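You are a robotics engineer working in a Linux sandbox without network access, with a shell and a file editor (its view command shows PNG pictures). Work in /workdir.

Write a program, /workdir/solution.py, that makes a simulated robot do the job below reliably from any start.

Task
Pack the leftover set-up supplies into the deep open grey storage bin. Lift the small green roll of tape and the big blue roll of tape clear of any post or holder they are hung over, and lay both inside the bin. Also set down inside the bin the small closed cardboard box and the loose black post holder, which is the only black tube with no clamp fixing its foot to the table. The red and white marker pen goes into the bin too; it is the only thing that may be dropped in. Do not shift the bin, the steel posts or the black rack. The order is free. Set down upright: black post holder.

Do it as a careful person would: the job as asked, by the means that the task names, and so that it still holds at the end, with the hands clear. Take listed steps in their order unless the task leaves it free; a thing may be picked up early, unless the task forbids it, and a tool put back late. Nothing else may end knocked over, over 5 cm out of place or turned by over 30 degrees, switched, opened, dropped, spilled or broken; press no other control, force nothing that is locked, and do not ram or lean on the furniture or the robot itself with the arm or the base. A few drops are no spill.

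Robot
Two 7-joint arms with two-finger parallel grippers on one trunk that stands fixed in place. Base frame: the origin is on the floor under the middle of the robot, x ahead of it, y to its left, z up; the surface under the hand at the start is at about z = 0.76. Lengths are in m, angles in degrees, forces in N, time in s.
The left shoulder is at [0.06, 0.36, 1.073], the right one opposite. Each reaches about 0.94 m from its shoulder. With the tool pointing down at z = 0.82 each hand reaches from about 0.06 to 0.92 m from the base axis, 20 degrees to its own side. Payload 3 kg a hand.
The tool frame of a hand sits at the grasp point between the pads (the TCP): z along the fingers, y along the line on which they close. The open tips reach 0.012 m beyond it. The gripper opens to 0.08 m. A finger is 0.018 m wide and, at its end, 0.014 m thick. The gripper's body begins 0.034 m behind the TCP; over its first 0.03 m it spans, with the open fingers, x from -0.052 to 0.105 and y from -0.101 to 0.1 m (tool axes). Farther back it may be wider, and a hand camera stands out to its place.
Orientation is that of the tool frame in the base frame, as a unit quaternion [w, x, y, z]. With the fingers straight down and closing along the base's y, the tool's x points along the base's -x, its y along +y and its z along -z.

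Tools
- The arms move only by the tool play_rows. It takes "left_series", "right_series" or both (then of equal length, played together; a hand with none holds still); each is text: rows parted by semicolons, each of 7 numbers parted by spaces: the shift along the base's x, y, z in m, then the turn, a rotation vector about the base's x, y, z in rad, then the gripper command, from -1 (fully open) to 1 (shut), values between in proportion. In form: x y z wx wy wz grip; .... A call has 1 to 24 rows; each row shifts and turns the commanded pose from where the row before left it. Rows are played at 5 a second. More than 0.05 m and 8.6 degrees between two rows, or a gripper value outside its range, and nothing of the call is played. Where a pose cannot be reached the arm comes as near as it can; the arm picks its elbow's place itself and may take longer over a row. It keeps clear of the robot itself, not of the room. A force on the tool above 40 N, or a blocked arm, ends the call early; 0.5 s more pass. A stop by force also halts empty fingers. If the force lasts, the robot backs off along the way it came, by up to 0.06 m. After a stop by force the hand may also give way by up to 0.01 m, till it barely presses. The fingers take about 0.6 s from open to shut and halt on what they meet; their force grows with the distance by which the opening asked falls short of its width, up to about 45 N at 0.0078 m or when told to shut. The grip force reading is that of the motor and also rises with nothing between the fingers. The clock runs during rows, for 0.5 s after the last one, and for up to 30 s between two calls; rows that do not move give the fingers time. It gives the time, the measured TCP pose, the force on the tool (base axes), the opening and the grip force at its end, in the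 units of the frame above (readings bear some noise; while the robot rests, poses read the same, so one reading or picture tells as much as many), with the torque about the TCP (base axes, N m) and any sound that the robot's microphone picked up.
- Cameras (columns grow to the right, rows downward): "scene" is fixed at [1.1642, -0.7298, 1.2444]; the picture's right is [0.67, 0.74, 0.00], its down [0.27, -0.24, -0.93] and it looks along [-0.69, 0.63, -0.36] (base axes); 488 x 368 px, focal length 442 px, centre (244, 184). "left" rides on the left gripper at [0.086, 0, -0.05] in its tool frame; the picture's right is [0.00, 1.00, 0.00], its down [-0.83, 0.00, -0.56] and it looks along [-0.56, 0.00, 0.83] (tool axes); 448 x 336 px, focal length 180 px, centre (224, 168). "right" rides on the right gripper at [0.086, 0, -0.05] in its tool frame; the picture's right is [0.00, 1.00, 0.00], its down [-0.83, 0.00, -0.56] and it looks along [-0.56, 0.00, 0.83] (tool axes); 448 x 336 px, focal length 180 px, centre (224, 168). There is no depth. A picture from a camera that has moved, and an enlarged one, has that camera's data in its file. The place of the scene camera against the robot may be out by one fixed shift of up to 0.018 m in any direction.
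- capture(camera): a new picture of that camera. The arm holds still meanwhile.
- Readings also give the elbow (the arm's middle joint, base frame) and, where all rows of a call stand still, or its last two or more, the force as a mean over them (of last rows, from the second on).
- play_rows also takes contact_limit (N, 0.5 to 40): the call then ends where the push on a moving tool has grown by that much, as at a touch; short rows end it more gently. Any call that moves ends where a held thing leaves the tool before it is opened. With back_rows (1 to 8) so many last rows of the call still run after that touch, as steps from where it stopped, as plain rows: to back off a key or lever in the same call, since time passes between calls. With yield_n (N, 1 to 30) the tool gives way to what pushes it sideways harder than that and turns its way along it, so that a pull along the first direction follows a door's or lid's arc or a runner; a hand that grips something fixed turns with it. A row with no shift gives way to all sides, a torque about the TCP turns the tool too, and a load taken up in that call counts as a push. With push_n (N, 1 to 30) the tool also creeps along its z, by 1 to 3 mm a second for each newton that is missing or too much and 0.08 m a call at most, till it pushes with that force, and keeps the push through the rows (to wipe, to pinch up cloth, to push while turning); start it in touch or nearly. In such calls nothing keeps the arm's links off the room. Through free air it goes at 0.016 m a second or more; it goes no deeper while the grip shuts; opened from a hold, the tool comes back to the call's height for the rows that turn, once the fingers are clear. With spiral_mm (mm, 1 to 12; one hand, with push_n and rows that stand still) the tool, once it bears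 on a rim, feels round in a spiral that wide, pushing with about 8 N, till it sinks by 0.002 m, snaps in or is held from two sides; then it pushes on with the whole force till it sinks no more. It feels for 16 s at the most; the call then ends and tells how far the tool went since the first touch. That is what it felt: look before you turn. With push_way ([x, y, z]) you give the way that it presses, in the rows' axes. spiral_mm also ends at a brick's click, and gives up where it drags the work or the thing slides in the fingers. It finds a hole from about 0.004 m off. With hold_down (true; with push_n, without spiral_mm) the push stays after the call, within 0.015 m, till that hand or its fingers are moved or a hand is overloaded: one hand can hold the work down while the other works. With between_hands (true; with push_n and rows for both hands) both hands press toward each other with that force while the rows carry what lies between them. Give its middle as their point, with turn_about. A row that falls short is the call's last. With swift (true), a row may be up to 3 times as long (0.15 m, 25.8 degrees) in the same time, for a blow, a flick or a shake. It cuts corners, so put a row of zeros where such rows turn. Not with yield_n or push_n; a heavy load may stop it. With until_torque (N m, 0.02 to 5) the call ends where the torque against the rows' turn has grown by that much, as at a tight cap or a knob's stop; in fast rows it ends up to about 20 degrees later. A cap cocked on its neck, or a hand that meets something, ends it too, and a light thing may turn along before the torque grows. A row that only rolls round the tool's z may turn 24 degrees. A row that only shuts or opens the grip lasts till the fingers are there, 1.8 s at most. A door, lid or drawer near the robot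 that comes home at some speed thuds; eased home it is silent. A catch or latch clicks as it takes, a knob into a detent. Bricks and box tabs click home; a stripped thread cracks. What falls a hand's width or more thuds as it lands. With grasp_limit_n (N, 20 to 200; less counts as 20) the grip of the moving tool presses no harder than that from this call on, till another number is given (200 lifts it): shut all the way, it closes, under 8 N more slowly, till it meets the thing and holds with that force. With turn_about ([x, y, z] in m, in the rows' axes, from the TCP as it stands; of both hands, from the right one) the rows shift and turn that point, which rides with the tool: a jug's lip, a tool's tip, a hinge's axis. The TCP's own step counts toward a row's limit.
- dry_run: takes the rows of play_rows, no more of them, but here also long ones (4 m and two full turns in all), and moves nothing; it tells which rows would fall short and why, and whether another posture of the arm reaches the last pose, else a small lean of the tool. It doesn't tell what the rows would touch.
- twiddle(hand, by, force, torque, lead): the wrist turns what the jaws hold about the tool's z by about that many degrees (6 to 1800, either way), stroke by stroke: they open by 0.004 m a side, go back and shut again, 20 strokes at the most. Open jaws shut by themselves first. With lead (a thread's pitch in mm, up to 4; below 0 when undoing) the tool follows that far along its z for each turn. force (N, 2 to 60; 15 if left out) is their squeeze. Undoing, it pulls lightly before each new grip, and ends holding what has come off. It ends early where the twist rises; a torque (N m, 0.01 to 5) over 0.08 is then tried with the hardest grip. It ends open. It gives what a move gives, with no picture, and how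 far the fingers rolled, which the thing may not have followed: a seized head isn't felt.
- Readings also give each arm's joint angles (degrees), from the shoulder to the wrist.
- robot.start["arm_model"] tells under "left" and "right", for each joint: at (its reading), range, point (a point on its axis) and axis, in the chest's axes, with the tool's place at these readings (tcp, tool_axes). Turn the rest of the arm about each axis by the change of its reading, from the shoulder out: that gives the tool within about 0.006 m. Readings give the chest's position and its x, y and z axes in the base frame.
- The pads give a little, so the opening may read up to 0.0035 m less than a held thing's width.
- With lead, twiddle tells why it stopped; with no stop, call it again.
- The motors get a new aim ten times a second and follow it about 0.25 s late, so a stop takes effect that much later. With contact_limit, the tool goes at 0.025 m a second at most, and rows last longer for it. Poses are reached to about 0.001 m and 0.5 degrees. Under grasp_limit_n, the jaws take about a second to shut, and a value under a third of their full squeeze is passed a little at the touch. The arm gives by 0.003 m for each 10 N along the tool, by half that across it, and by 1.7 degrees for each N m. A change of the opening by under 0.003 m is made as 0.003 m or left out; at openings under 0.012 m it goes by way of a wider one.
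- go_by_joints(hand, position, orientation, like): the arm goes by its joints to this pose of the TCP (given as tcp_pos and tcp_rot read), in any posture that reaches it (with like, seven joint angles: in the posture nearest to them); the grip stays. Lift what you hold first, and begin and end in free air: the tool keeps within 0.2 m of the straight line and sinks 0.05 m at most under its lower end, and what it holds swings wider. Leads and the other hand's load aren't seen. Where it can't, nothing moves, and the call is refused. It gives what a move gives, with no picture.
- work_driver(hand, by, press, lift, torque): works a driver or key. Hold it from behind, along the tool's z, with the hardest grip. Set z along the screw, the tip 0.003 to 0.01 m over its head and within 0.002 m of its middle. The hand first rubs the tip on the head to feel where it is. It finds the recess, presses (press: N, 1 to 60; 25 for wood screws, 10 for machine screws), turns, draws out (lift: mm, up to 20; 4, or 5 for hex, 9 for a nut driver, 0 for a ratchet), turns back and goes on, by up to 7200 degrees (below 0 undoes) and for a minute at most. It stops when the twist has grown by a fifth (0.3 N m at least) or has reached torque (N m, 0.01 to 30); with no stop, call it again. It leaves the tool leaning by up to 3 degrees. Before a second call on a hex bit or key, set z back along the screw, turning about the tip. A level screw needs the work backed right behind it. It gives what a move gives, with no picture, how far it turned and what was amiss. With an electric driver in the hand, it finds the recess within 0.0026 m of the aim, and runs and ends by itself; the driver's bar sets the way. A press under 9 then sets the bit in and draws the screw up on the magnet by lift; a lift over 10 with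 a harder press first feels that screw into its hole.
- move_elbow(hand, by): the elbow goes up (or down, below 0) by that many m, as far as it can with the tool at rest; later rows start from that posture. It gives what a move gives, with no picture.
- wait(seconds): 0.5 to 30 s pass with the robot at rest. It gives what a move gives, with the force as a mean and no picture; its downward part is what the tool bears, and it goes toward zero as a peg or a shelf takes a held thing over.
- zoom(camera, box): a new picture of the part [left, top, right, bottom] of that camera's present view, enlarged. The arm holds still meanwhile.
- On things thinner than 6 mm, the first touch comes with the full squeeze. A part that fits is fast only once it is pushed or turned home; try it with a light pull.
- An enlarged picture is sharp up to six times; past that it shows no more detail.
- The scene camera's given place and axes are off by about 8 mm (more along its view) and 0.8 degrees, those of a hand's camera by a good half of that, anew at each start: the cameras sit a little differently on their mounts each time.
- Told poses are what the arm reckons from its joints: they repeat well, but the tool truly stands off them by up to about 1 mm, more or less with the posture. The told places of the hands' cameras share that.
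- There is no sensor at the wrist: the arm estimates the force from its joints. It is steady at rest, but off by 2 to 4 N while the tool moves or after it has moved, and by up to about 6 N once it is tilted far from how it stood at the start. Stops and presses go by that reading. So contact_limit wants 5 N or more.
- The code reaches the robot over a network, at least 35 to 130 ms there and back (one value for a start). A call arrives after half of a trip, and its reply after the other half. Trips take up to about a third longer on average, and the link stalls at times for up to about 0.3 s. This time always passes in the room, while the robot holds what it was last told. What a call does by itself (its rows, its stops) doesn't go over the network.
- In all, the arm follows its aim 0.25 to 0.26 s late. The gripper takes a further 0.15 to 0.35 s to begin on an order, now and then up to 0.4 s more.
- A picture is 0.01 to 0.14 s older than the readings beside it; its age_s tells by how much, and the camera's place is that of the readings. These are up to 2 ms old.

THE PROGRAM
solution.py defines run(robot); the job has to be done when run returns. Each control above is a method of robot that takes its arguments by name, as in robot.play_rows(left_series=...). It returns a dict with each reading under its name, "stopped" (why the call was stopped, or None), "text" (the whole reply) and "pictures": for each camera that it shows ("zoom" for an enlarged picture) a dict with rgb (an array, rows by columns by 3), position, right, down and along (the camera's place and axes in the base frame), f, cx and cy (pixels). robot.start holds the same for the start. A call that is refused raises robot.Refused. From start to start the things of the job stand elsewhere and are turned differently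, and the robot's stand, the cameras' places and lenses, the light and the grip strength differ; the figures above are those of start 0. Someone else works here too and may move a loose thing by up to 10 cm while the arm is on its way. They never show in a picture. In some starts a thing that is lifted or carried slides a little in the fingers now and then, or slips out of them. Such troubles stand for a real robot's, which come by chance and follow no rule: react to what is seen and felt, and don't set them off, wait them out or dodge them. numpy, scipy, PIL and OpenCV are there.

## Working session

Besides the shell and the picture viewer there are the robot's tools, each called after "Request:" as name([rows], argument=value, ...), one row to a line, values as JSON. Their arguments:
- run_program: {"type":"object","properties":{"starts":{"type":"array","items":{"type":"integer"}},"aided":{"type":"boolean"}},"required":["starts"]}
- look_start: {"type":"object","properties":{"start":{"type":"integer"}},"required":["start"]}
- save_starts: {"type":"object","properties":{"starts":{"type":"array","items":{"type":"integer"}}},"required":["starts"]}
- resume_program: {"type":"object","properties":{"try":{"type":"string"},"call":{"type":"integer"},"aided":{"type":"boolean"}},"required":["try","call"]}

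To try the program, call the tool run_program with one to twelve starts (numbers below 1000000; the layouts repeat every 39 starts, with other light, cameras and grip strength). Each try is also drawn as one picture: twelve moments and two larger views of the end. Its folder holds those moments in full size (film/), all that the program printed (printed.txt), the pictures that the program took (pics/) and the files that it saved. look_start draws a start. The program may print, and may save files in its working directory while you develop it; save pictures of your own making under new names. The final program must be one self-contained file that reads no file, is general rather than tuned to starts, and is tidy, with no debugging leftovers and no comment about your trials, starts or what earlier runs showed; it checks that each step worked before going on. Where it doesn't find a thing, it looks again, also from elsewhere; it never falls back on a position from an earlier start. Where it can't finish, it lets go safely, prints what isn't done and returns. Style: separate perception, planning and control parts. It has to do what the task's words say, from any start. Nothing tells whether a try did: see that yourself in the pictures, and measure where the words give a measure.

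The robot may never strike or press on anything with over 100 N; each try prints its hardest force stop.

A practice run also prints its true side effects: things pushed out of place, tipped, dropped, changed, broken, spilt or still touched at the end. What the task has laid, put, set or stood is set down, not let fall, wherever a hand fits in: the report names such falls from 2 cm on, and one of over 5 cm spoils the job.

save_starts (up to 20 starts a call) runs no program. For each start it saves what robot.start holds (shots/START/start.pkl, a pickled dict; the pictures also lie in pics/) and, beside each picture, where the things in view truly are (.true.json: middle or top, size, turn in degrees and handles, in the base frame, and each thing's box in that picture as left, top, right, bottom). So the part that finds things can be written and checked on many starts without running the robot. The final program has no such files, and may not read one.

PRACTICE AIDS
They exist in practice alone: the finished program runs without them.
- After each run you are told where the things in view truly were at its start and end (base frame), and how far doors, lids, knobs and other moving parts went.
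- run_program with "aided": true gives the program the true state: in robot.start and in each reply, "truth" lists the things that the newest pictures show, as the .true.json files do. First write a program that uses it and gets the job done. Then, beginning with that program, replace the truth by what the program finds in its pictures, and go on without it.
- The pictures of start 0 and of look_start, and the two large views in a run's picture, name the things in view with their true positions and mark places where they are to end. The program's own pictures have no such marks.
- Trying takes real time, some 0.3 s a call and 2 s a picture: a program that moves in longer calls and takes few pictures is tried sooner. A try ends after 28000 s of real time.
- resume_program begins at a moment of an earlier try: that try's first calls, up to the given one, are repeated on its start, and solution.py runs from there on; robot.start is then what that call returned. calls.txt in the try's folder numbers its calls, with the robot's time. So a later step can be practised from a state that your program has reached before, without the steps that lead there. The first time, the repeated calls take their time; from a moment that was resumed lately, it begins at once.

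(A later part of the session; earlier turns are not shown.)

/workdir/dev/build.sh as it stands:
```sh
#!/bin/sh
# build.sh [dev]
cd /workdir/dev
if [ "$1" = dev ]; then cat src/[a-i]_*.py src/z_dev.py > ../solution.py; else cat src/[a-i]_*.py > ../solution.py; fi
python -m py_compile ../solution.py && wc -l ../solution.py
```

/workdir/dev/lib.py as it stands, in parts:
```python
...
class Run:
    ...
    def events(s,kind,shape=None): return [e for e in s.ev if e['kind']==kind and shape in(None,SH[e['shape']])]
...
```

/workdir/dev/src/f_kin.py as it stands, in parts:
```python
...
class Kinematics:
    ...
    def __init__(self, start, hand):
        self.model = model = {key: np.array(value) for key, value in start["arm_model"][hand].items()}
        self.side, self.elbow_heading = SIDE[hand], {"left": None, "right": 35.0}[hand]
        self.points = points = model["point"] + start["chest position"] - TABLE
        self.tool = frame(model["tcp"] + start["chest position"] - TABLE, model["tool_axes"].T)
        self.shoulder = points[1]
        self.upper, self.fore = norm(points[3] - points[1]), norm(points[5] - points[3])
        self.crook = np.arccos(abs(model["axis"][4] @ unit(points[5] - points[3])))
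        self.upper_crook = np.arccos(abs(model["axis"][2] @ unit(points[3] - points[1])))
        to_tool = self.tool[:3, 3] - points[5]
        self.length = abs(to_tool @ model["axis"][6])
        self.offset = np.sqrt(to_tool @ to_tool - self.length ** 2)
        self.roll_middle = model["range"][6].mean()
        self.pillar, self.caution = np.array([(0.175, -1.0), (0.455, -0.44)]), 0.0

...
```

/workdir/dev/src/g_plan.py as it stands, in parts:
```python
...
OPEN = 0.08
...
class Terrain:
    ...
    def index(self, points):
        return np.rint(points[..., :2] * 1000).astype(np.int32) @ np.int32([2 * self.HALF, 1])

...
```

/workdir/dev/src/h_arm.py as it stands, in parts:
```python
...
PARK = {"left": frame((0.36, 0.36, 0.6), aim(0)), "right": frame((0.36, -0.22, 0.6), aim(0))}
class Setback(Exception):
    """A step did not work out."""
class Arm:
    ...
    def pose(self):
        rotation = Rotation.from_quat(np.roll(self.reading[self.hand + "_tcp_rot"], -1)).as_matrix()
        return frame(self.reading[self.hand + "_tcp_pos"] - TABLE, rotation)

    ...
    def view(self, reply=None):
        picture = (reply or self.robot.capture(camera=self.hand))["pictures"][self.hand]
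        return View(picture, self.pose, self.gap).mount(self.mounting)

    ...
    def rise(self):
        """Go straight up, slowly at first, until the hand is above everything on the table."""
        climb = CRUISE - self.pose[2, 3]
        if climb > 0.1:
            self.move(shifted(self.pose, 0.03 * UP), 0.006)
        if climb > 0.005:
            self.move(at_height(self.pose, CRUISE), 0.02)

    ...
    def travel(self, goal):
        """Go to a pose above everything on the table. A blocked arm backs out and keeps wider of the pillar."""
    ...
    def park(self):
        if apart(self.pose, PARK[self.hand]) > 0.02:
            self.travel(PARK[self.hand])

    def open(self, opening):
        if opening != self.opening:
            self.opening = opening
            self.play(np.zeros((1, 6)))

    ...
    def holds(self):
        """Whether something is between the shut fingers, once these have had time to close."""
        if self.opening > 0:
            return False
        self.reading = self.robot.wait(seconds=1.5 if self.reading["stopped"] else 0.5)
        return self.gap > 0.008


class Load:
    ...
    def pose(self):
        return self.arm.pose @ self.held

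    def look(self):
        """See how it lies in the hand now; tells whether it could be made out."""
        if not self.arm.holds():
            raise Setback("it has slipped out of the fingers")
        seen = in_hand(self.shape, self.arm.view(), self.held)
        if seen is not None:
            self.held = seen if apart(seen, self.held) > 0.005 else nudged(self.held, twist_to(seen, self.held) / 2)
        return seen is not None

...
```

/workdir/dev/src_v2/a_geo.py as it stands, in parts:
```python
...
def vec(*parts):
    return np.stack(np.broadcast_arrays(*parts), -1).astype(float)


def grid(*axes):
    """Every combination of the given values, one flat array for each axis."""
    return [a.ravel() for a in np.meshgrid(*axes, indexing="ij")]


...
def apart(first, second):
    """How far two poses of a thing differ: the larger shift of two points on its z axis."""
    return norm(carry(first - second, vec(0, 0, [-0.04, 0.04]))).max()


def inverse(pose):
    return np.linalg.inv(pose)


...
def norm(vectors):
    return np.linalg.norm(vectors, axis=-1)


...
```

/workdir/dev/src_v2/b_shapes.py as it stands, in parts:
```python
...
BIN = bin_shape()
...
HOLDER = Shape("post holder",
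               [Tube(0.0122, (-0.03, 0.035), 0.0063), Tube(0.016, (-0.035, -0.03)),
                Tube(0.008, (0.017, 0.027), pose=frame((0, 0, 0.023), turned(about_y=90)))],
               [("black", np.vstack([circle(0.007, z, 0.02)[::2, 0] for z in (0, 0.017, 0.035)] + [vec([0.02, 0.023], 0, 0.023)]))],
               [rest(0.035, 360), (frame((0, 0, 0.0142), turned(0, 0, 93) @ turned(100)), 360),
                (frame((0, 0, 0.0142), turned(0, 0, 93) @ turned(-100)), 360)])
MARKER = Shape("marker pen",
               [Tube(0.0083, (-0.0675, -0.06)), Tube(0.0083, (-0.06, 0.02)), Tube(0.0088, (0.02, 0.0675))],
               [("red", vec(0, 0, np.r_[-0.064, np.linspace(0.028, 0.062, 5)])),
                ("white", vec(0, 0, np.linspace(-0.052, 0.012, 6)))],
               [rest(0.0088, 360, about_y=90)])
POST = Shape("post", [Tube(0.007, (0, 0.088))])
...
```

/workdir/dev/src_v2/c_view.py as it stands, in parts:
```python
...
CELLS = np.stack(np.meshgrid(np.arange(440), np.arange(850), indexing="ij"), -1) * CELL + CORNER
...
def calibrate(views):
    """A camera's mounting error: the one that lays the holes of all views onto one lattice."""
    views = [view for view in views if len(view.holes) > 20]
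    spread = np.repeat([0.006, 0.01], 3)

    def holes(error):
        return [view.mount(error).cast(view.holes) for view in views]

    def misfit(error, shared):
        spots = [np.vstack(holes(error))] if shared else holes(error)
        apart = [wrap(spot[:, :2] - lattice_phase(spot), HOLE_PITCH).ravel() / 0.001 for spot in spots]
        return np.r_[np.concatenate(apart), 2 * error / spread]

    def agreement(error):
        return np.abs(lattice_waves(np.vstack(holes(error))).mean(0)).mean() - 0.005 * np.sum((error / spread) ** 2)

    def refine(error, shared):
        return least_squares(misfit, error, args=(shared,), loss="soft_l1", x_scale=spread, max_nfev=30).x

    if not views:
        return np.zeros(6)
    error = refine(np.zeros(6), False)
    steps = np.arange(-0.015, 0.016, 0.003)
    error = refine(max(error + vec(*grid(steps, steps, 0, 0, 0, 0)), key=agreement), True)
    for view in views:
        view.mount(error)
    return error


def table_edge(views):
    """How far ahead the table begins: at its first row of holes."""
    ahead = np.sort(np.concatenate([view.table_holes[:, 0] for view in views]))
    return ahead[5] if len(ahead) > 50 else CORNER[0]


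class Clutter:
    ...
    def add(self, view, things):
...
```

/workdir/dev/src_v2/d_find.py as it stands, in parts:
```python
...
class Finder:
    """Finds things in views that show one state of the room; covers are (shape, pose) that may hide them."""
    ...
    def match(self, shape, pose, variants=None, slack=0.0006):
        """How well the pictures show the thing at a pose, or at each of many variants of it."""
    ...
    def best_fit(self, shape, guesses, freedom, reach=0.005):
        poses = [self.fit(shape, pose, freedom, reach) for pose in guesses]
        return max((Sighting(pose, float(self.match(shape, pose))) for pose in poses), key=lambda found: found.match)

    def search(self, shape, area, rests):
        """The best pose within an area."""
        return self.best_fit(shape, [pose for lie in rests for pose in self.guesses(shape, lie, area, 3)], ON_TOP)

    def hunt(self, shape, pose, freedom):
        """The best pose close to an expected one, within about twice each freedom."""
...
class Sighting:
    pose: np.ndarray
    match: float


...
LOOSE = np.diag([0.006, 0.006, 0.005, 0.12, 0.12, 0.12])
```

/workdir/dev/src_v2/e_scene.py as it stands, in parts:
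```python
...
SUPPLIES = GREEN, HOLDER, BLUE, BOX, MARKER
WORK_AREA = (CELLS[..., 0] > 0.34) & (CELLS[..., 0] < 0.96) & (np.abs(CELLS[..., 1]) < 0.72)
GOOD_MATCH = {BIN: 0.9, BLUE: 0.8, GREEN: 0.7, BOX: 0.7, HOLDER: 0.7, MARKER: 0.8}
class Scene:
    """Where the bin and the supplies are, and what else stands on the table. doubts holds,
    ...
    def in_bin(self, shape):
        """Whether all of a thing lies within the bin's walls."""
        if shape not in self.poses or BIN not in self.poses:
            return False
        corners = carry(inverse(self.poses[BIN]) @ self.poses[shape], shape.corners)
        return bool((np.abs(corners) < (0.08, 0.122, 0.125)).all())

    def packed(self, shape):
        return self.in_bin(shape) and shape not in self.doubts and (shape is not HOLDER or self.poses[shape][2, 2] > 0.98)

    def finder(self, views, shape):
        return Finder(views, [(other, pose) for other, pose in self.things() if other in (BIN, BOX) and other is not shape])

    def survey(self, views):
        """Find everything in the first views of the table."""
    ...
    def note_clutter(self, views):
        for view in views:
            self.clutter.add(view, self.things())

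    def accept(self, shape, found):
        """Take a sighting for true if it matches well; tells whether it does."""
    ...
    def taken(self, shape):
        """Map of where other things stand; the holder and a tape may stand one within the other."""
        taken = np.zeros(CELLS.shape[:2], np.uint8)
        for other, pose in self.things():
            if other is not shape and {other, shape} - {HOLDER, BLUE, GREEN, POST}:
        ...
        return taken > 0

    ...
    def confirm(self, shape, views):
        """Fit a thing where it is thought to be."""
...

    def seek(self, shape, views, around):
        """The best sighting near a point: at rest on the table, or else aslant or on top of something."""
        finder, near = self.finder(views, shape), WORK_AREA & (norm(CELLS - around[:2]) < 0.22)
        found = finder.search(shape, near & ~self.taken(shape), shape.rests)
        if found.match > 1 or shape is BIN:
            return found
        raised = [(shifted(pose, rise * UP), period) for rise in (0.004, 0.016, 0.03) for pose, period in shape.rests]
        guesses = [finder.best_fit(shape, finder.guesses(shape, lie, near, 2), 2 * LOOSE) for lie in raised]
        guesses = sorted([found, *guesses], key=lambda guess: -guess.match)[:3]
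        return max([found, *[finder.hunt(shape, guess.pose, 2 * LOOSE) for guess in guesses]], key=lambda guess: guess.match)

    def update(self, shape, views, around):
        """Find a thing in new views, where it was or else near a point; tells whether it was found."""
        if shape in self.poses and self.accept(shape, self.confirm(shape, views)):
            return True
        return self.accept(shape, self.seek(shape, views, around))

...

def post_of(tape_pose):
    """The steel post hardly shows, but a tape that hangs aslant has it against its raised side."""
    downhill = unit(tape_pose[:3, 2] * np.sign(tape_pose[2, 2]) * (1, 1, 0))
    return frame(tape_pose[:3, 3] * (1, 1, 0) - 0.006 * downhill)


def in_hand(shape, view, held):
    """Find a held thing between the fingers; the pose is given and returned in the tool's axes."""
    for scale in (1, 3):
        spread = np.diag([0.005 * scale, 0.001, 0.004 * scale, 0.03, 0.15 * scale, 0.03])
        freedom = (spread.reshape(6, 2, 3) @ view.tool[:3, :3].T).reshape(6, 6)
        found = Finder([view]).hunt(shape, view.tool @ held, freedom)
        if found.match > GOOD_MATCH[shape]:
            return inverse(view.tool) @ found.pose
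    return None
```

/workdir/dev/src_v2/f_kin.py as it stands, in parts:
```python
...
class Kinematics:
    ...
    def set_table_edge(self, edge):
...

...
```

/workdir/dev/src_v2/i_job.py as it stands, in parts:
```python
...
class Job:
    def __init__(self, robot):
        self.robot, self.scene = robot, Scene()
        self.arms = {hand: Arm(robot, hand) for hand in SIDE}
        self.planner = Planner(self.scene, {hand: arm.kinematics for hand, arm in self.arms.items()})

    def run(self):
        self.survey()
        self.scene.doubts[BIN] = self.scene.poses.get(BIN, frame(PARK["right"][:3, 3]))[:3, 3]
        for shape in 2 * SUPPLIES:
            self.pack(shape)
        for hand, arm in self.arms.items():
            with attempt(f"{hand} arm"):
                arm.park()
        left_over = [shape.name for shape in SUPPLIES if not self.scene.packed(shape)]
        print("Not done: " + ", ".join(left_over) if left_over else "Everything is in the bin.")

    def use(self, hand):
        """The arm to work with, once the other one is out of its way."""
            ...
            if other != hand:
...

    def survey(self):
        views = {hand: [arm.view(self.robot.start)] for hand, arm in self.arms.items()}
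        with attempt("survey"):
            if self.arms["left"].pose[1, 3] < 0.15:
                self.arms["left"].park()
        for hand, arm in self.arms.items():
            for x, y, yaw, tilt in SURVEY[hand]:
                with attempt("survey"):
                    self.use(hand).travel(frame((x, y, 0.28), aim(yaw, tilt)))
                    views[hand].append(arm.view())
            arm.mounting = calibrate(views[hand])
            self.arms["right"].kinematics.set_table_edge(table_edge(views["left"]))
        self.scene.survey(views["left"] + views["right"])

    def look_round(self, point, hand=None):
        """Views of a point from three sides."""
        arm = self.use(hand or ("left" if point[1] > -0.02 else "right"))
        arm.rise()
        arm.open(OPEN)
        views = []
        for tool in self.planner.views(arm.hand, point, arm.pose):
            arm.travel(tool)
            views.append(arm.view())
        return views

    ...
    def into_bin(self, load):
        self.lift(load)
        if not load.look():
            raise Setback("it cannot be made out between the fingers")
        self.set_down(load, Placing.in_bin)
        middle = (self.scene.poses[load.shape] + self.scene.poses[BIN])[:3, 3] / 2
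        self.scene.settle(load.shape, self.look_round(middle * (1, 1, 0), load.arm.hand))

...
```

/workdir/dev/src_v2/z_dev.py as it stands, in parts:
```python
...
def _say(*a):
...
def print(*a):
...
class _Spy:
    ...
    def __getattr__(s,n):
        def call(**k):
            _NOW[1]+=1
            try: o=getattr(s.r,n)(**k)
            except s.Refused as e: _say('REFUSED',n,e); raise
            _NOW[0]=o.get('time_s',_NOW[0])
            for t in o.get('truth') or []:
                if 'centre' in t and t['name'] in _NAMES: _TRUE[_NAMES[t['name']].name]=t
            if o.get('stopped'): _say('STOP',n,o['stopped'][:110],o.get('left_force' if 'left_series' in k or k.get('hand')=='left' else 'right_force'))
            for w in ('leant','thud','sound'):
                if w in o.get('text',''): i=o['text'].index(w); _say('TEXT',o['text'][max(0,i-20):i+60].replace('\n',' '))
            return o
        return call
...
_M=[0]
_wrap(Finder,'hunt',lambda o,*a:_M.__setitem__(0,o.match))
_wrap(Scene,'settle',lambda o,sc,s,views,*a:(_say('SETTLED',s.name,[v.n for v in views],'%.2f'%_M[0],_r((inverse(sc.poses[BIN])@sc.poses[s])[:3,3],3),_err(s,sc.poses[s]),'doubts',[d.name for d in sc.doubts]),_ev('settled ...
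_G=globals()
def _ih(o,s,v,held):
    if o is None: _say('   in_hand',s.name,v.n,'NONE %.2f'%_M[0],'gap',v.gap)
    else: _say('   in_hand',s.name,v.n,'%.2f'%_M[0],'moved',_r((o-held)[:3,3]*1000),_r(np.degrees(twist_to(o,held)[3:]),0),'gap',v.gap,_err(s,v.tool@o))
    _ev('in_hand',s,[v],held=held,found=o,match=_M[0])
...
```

```bash
cd /workdir/dev; python - <<'E'
def sub(f,a,b):
    s=open(f).read(); assert s.count(a)==1,(f,a,s.count(a)); open(f,'w').write(s.replace(a,b))
def between(f,a,b,new):
    s=open(f).read(); i=s.index(a); j=s.index(b,i) if b else len(s); open(f,'w').write(s[:i]+new+s[j:])
sub('src/f_kin.py','"right": 35.0','"right": 31.0')
f='src/e_scene.py'
between(f,'    def update(self','def post_of','''    def find(self, shape, views, around):
        """The best sighting of a thing, where it was or else near a point."""
        found = self.confirm(shape, views) if shape in self.poses else Sighting()
        return found if found.match > 1 else clearest(found, self.seek(shape, views, around))

    def is_sure(self, shape, found):
        """A sighting in a new place has to match better than one that bears out the old."""
        stayed = shape in self.poses and apart(found.pose, self.poses[shape]) < 0.01
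        return found.match > GOOD_MATCH[shape] + (0 if stayed else 0.2)

    def settle(self, shape, views):
        """Find a thing that has just been let go in the bin, and see that the holder there still stands.
        The others may be covered by now."""
        freedom = LOOSE * ((4, 4, 2, 1.5, 1.5, 1.5) if shape is MARKER else (1, 1, 0.5, 0.5, 0.5, 1))
        self.accept(shape, self.finder(views, shape).hunt(shape, self.poses[shape], freedom))
        for other in (BIN, *filter(self.packed, SUPPLIES)):
            if other is not shape and not self.accept(other, self.confirm(other, views)) and other in (BIN, HOLDER):
                self.doubts[other] = self.poses[other][:3, 3]


''')
sub(f,"return max([found, *[finder.hunt(shape, guess.pose, 2 * LOOSE) for guess in guesses]], key=lambda guess: guess.match)",
      "return clearest(found, *[finder.hunt(shape, guess.pose, 2 * LOOSE) for guess in guesses])")
between(f,'def in_hand',None,'''def in_hand(shape, view, held):
    """Find a held thing between the fingers; the pose is given and returned in the tool's axes."""
    sightings = []
    for scale in (1, 3):
        spread = np.diag([0.005 * scale, 0.001, 0.004 * scale, 0.03, 0.15 * scale, 0.03])
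        freedom = (spread.reshape(6, 2, 3) @ view.tool[:3, :3].T).reshape(6, 6)
        sightings.append(Finder([view]).hunt(shape, view.tool @ held, freedom))
    near, far = sightings
    found = far if far.match > near.match + 0.08 else near
    return inverse(view.tool) @ found.pose if found.match > GOOD_MATCH[shape] else None
''')
f='src/d_find.py'
sub(f,"return max((Sighting(pose, float(self.match(shape, pose))) for pose in poses), key=lambda found: found.match)",
      "return clearest(*[Sighting(pose, float(self.match(shape, pose))) for pose in poses])")
sub(f,'''    pose: np.ndarray
    match: float
''','''    pose: np.ndarray = None
    match: float = -np.inf


def clearest(*sightings):
    return max(Sighting(), Sighting(), *sightings, key=lambda found: found.match)
''')
sub(f,'max(Sighting(), Sighting(), *sightings, key','max((Sighting(), *sightings), key')
f='src/i_job.py'
sub(f,'''            self.arms["right"].kinematics.set_table_edge(table_edge(views["left"]))
        self.scene.survey(views["left"] + views["right"])
''','''            self.place_pillar(table_edge(views["left"]))
        self.scene.survey(views["left"] + views["right"])
        self.place_pillar(self.scene.clutter.edge)

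    def place_pillar(self, edge):
        for arm in self.arms.values():
            arm.kinematics.place_pillar(edge, self.scene.poses.get(POST))
''')
between(f,'    def look_round','    def pack','''    def look_round(self, point):
        """Views of a point from three sides, by the arm that takes them more easily."""
        looks = [self.planner.look(hand, point * (1, 1, 0), arm.pose) for hand, arm in self.arms.items()]
        look = min(looks, key=lambda option: option.cost + 2 * (option.hand != self.busy))
        if look.hand is None:
            return []
        arm = self.use(look.hand)
        arm.rise()
        arm.open(OPEN)
        views = []
        for tool in look.tools:
            arm.travel(tool)
            views.append(arm.view())
        return views

    def locate(self, shape):
        """Look for a thing where it should be, then all over the table; tells whether it was found."""
        scene, best = self.scene, Sighting()
        first = scene.doubts.setdefault(shape, scene.poses.get(shape, PARK["left"])[:3, 3])
        sweep = vec(*grid(scene.clutter.edge + np.array([0.12, 0.32]), [-0.5, -0.2, 0.1, 0.4], 0))
        for point in [first] if scene.in_bin(shape) else [first, *sweep[np.argsort(norm(sweep - first))]]:
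            views = self.look_round(point)
            found = scene.find(shape, views, point)
            best = clearest(best, found)
            if scene.is_sure(shape, found):
                break
        if best.match < GOOD_MATCH[shape]:
            return False
        if best is not found or norm((best.pose[:3, 3] - point)[:2]) > 0.05:
            scene.poses[shape], point = best.pose, best.pose[:3, 3]
            views = self.look_round(point)
            found = scene.find(shape, views, point)
        if not scene.accept(shape, found):
            return False
        scene.note_clutter(views)
        return True

''')
sub(f,'''        self.robot, self.scene = robot, Scene()
''','''        self.robot, self.scene, self.busy = robot, Scene(), None
''')
sub(f,'''                arm.park()
        return self.arms[hand]
''','''                arm.park()
        self.busy = hand
        return self.arms[hand]
''')
sub(f,"self.look_round(middle * (1, 1, 0), load.arm.hand))","self.look_round(middle))")
sub(f,'''            load.look()
            if apart(load.pose, planned) < 2 * slack:
''','''            load.check()
            if apart(load.pose, planned) < 2 * slack:
''')
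f='src/h_arm.py'
sub(f,'''    def look(self):
        """See how it lies in the hand now; tells whether it could be made out."""
        if not self.arm.holds():
            raise Setback("it has slipped out of the fingers")
''','''    def check(self):
        if not self.arm.holds():
            raise Setback("it has slipped out of the fingers")

    def look(self):
        """See how it lies in the hand now; tells whether it could be made out."""
        self.check()
''')
f='src/e_scene.py'
sub(f,'''        found = self.confirm(shape, views) if shape in self.poses else Sighting()
''','''        if not views:
            return Sighting()
        found = self.confirm(shape, views) if shape in self.poses else Sighting()
''')
sub(f,'''        stayed = shape in self.poses and apart(found.pose, self.poses[shape]) < 0.01
        return found.match > GOOD_MATCH[shape] + (0 if stayed else 0.2)
''','''        margin = found.match - GOOD_MATCH[shape]
        return margin > 0.2 or margin > 0 and shape in self.poses and apart(found.pose, self.poses[shape]) < 0.01
''')
E
cat > m1.py <<'E'
from lib import *
# false-positive level of seek: mask out the true thing
for d in sys.argv[1:]:
    R=Run(d); seen=set()
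    for e in R.events('confirm'):
        if len(e['views'])<3 or tuple(e['views']) in seen or len(seen)>7: continue
        seen.add(tuple(e['views'])); V=[R.view(n) for n in e['views']]; S=R.scene(e); c=e['found'][:3,3]; o='%s %s %.2f |'%(d,e['shape'],e['match'])
        F=Finder(V)
        for sh in SUPPLIES:
            area=WORK_AREA&(norm(CELLS-c[:2])<0.22)&~S.taken(sh)
            if sh in S.poses: area&=norm(CELLS-S.poses[sh][:2,3])>0.06
            f=F.search(sh,area,sh.rests); o+=' %s %.2f'%(sh.name[:4],f.match)
        print(o,flush=True)
E
python m1.py 015_start3 015_start10
```

```text
015_start3 bin 1.37 | gree 0.17 post 0.69 blue 0.59 box 0.73 mark 0.52
015_start3 green tape 1.14 | gree 0.79 post 0.59 blue 0.34 box 0.63 mark 0.70
015_start3 green tape 1.08 | gree 0.27 post 0.72 blue 0.40 box 0.77 mark 0.44
015_start3 bin 1.38 | gree 0.20 post 0.63 blue 0.57 box 0.74 mark 0.56
015_start3 post holder 1.14 | gree 0.30 post 0.72 blue 0.46 box 0.63 mark 0.43
015_start3 bin 1.35 | gree 0.25 post 0.72 blue 0.63 box 0.76 mark 0.40
015_start3 blue tape 1.49 | gree 0.33 post 0.80 blue 0.51 box 0.64 mark 0.40
015_start3 bin 1.35 | gree 0.19 post 0.62 blue 0.59 box 0.76 mark 0.55
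015_start10 bin 1.32 | gree 0.16 post 0.61 blue 0.64 box 0.78 mark 0.38
015_start10 green tape 1.12 | gree 0.75 post 0.57 blue 0.29 box 0.73 mark 0.58
015_start10 bin 1.38 | gree 0.19 post 0.78 blue 0.46 box 0.75 mark 0.36
015_start10 post holder 1.03 | gree 0.27 post 0.78 blue 0.27 box 0.62 mark 0.46
015_start10 post holder 1.19 | gree 0.30 post 0.70 blue 0.69 box 0.61 mark 0.49
015_start10 bin 1.31 | gree 0.18 post 0.70 blue 0.60 box 0.72 mark 0.44
015_start10 blue tape 1.42 | gree 0.31 post 0.76 blue 0.32 box 0.68 mark 0.32
015_start10 bin 1.35 | gree 0.20 post 0.77 blue 0.67 box 0.78 mark 0.36
```

```bash
cd /workdir/dev; python - <<'E'
s=open('src/z_dev.py').read()
s=s.replace("_M=[0]\n_wrap(Finder,'hunt',lambda o,*a:_M.__setitem__(0,o.match))","_M=[0,0]\n_wrap(Finder,'hunt',lambda o,*a:_M.__setitem__(slice(0,2),[o.match,_M[0]]))")
s=s.replace("'NONE %.2f'%_M[0]","'NONE %.2f/%.2f'%(_M[1],_M[0])").replace("_say('   in_hand',s.name,v.n,'%.2f'%_M[0],","_say('   in_hand',s.name,v.n,'%.2f/%.2f'%(_M[1],_M[0]),")
s=s.replace("""o['text'][max(0,i-20):i+60].replace('\\n',' '))""","""o['text'][max(0,i-20):i+60].replace('\\n',' '),o.get('right_joint angles'))""")
open('src/z_dev.py','w').write(s)
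E
./build.sh dev; cat > sumr.py <<'E'
import sys,glob,re
for d in sorted(glob.glob('/workdir/runs/%s_*'%sys.argv[1]),key=lambda d:int(d.split('start')[-1])%39):
    try: L=open(d+'/log.txt').read().splitlines()
    except OSError: print(d,'no log'); continue
    n=int(d.split('start')[-1]); print('==',n,'layout',n%39,L[-1])
    for l in L:
        m=re.search(r'moved \[(.*?)\] \[(.*?)\]',l)
        big=m and (max(abs(float(x)) for x in m[1].split(','))>3.5 or max(abs(float(x)) for x in m[2].split(','))>6 and 'tape' not in l)
        fall=re.search(r'PLACE (?!marker).* fall (\d+)',l)
        if re.search('PRINT|STOP|TEXT|SEEK|DRAG|NONE|REFUSED|Trace|Error|TOUCH|PLACE.* inf|PICK.*None',l) and not re.search(r'TOUCH off \[-?[01]\.\d, -?[01]\.\d, [0-4]\.\d\]',l) or big or fall and int(fall[1])>29 or re.search(r"SETTLED.*doubts \[.+\]",l): print('  ',l[:170])
E
```

```text
1740 ../solution.py
```

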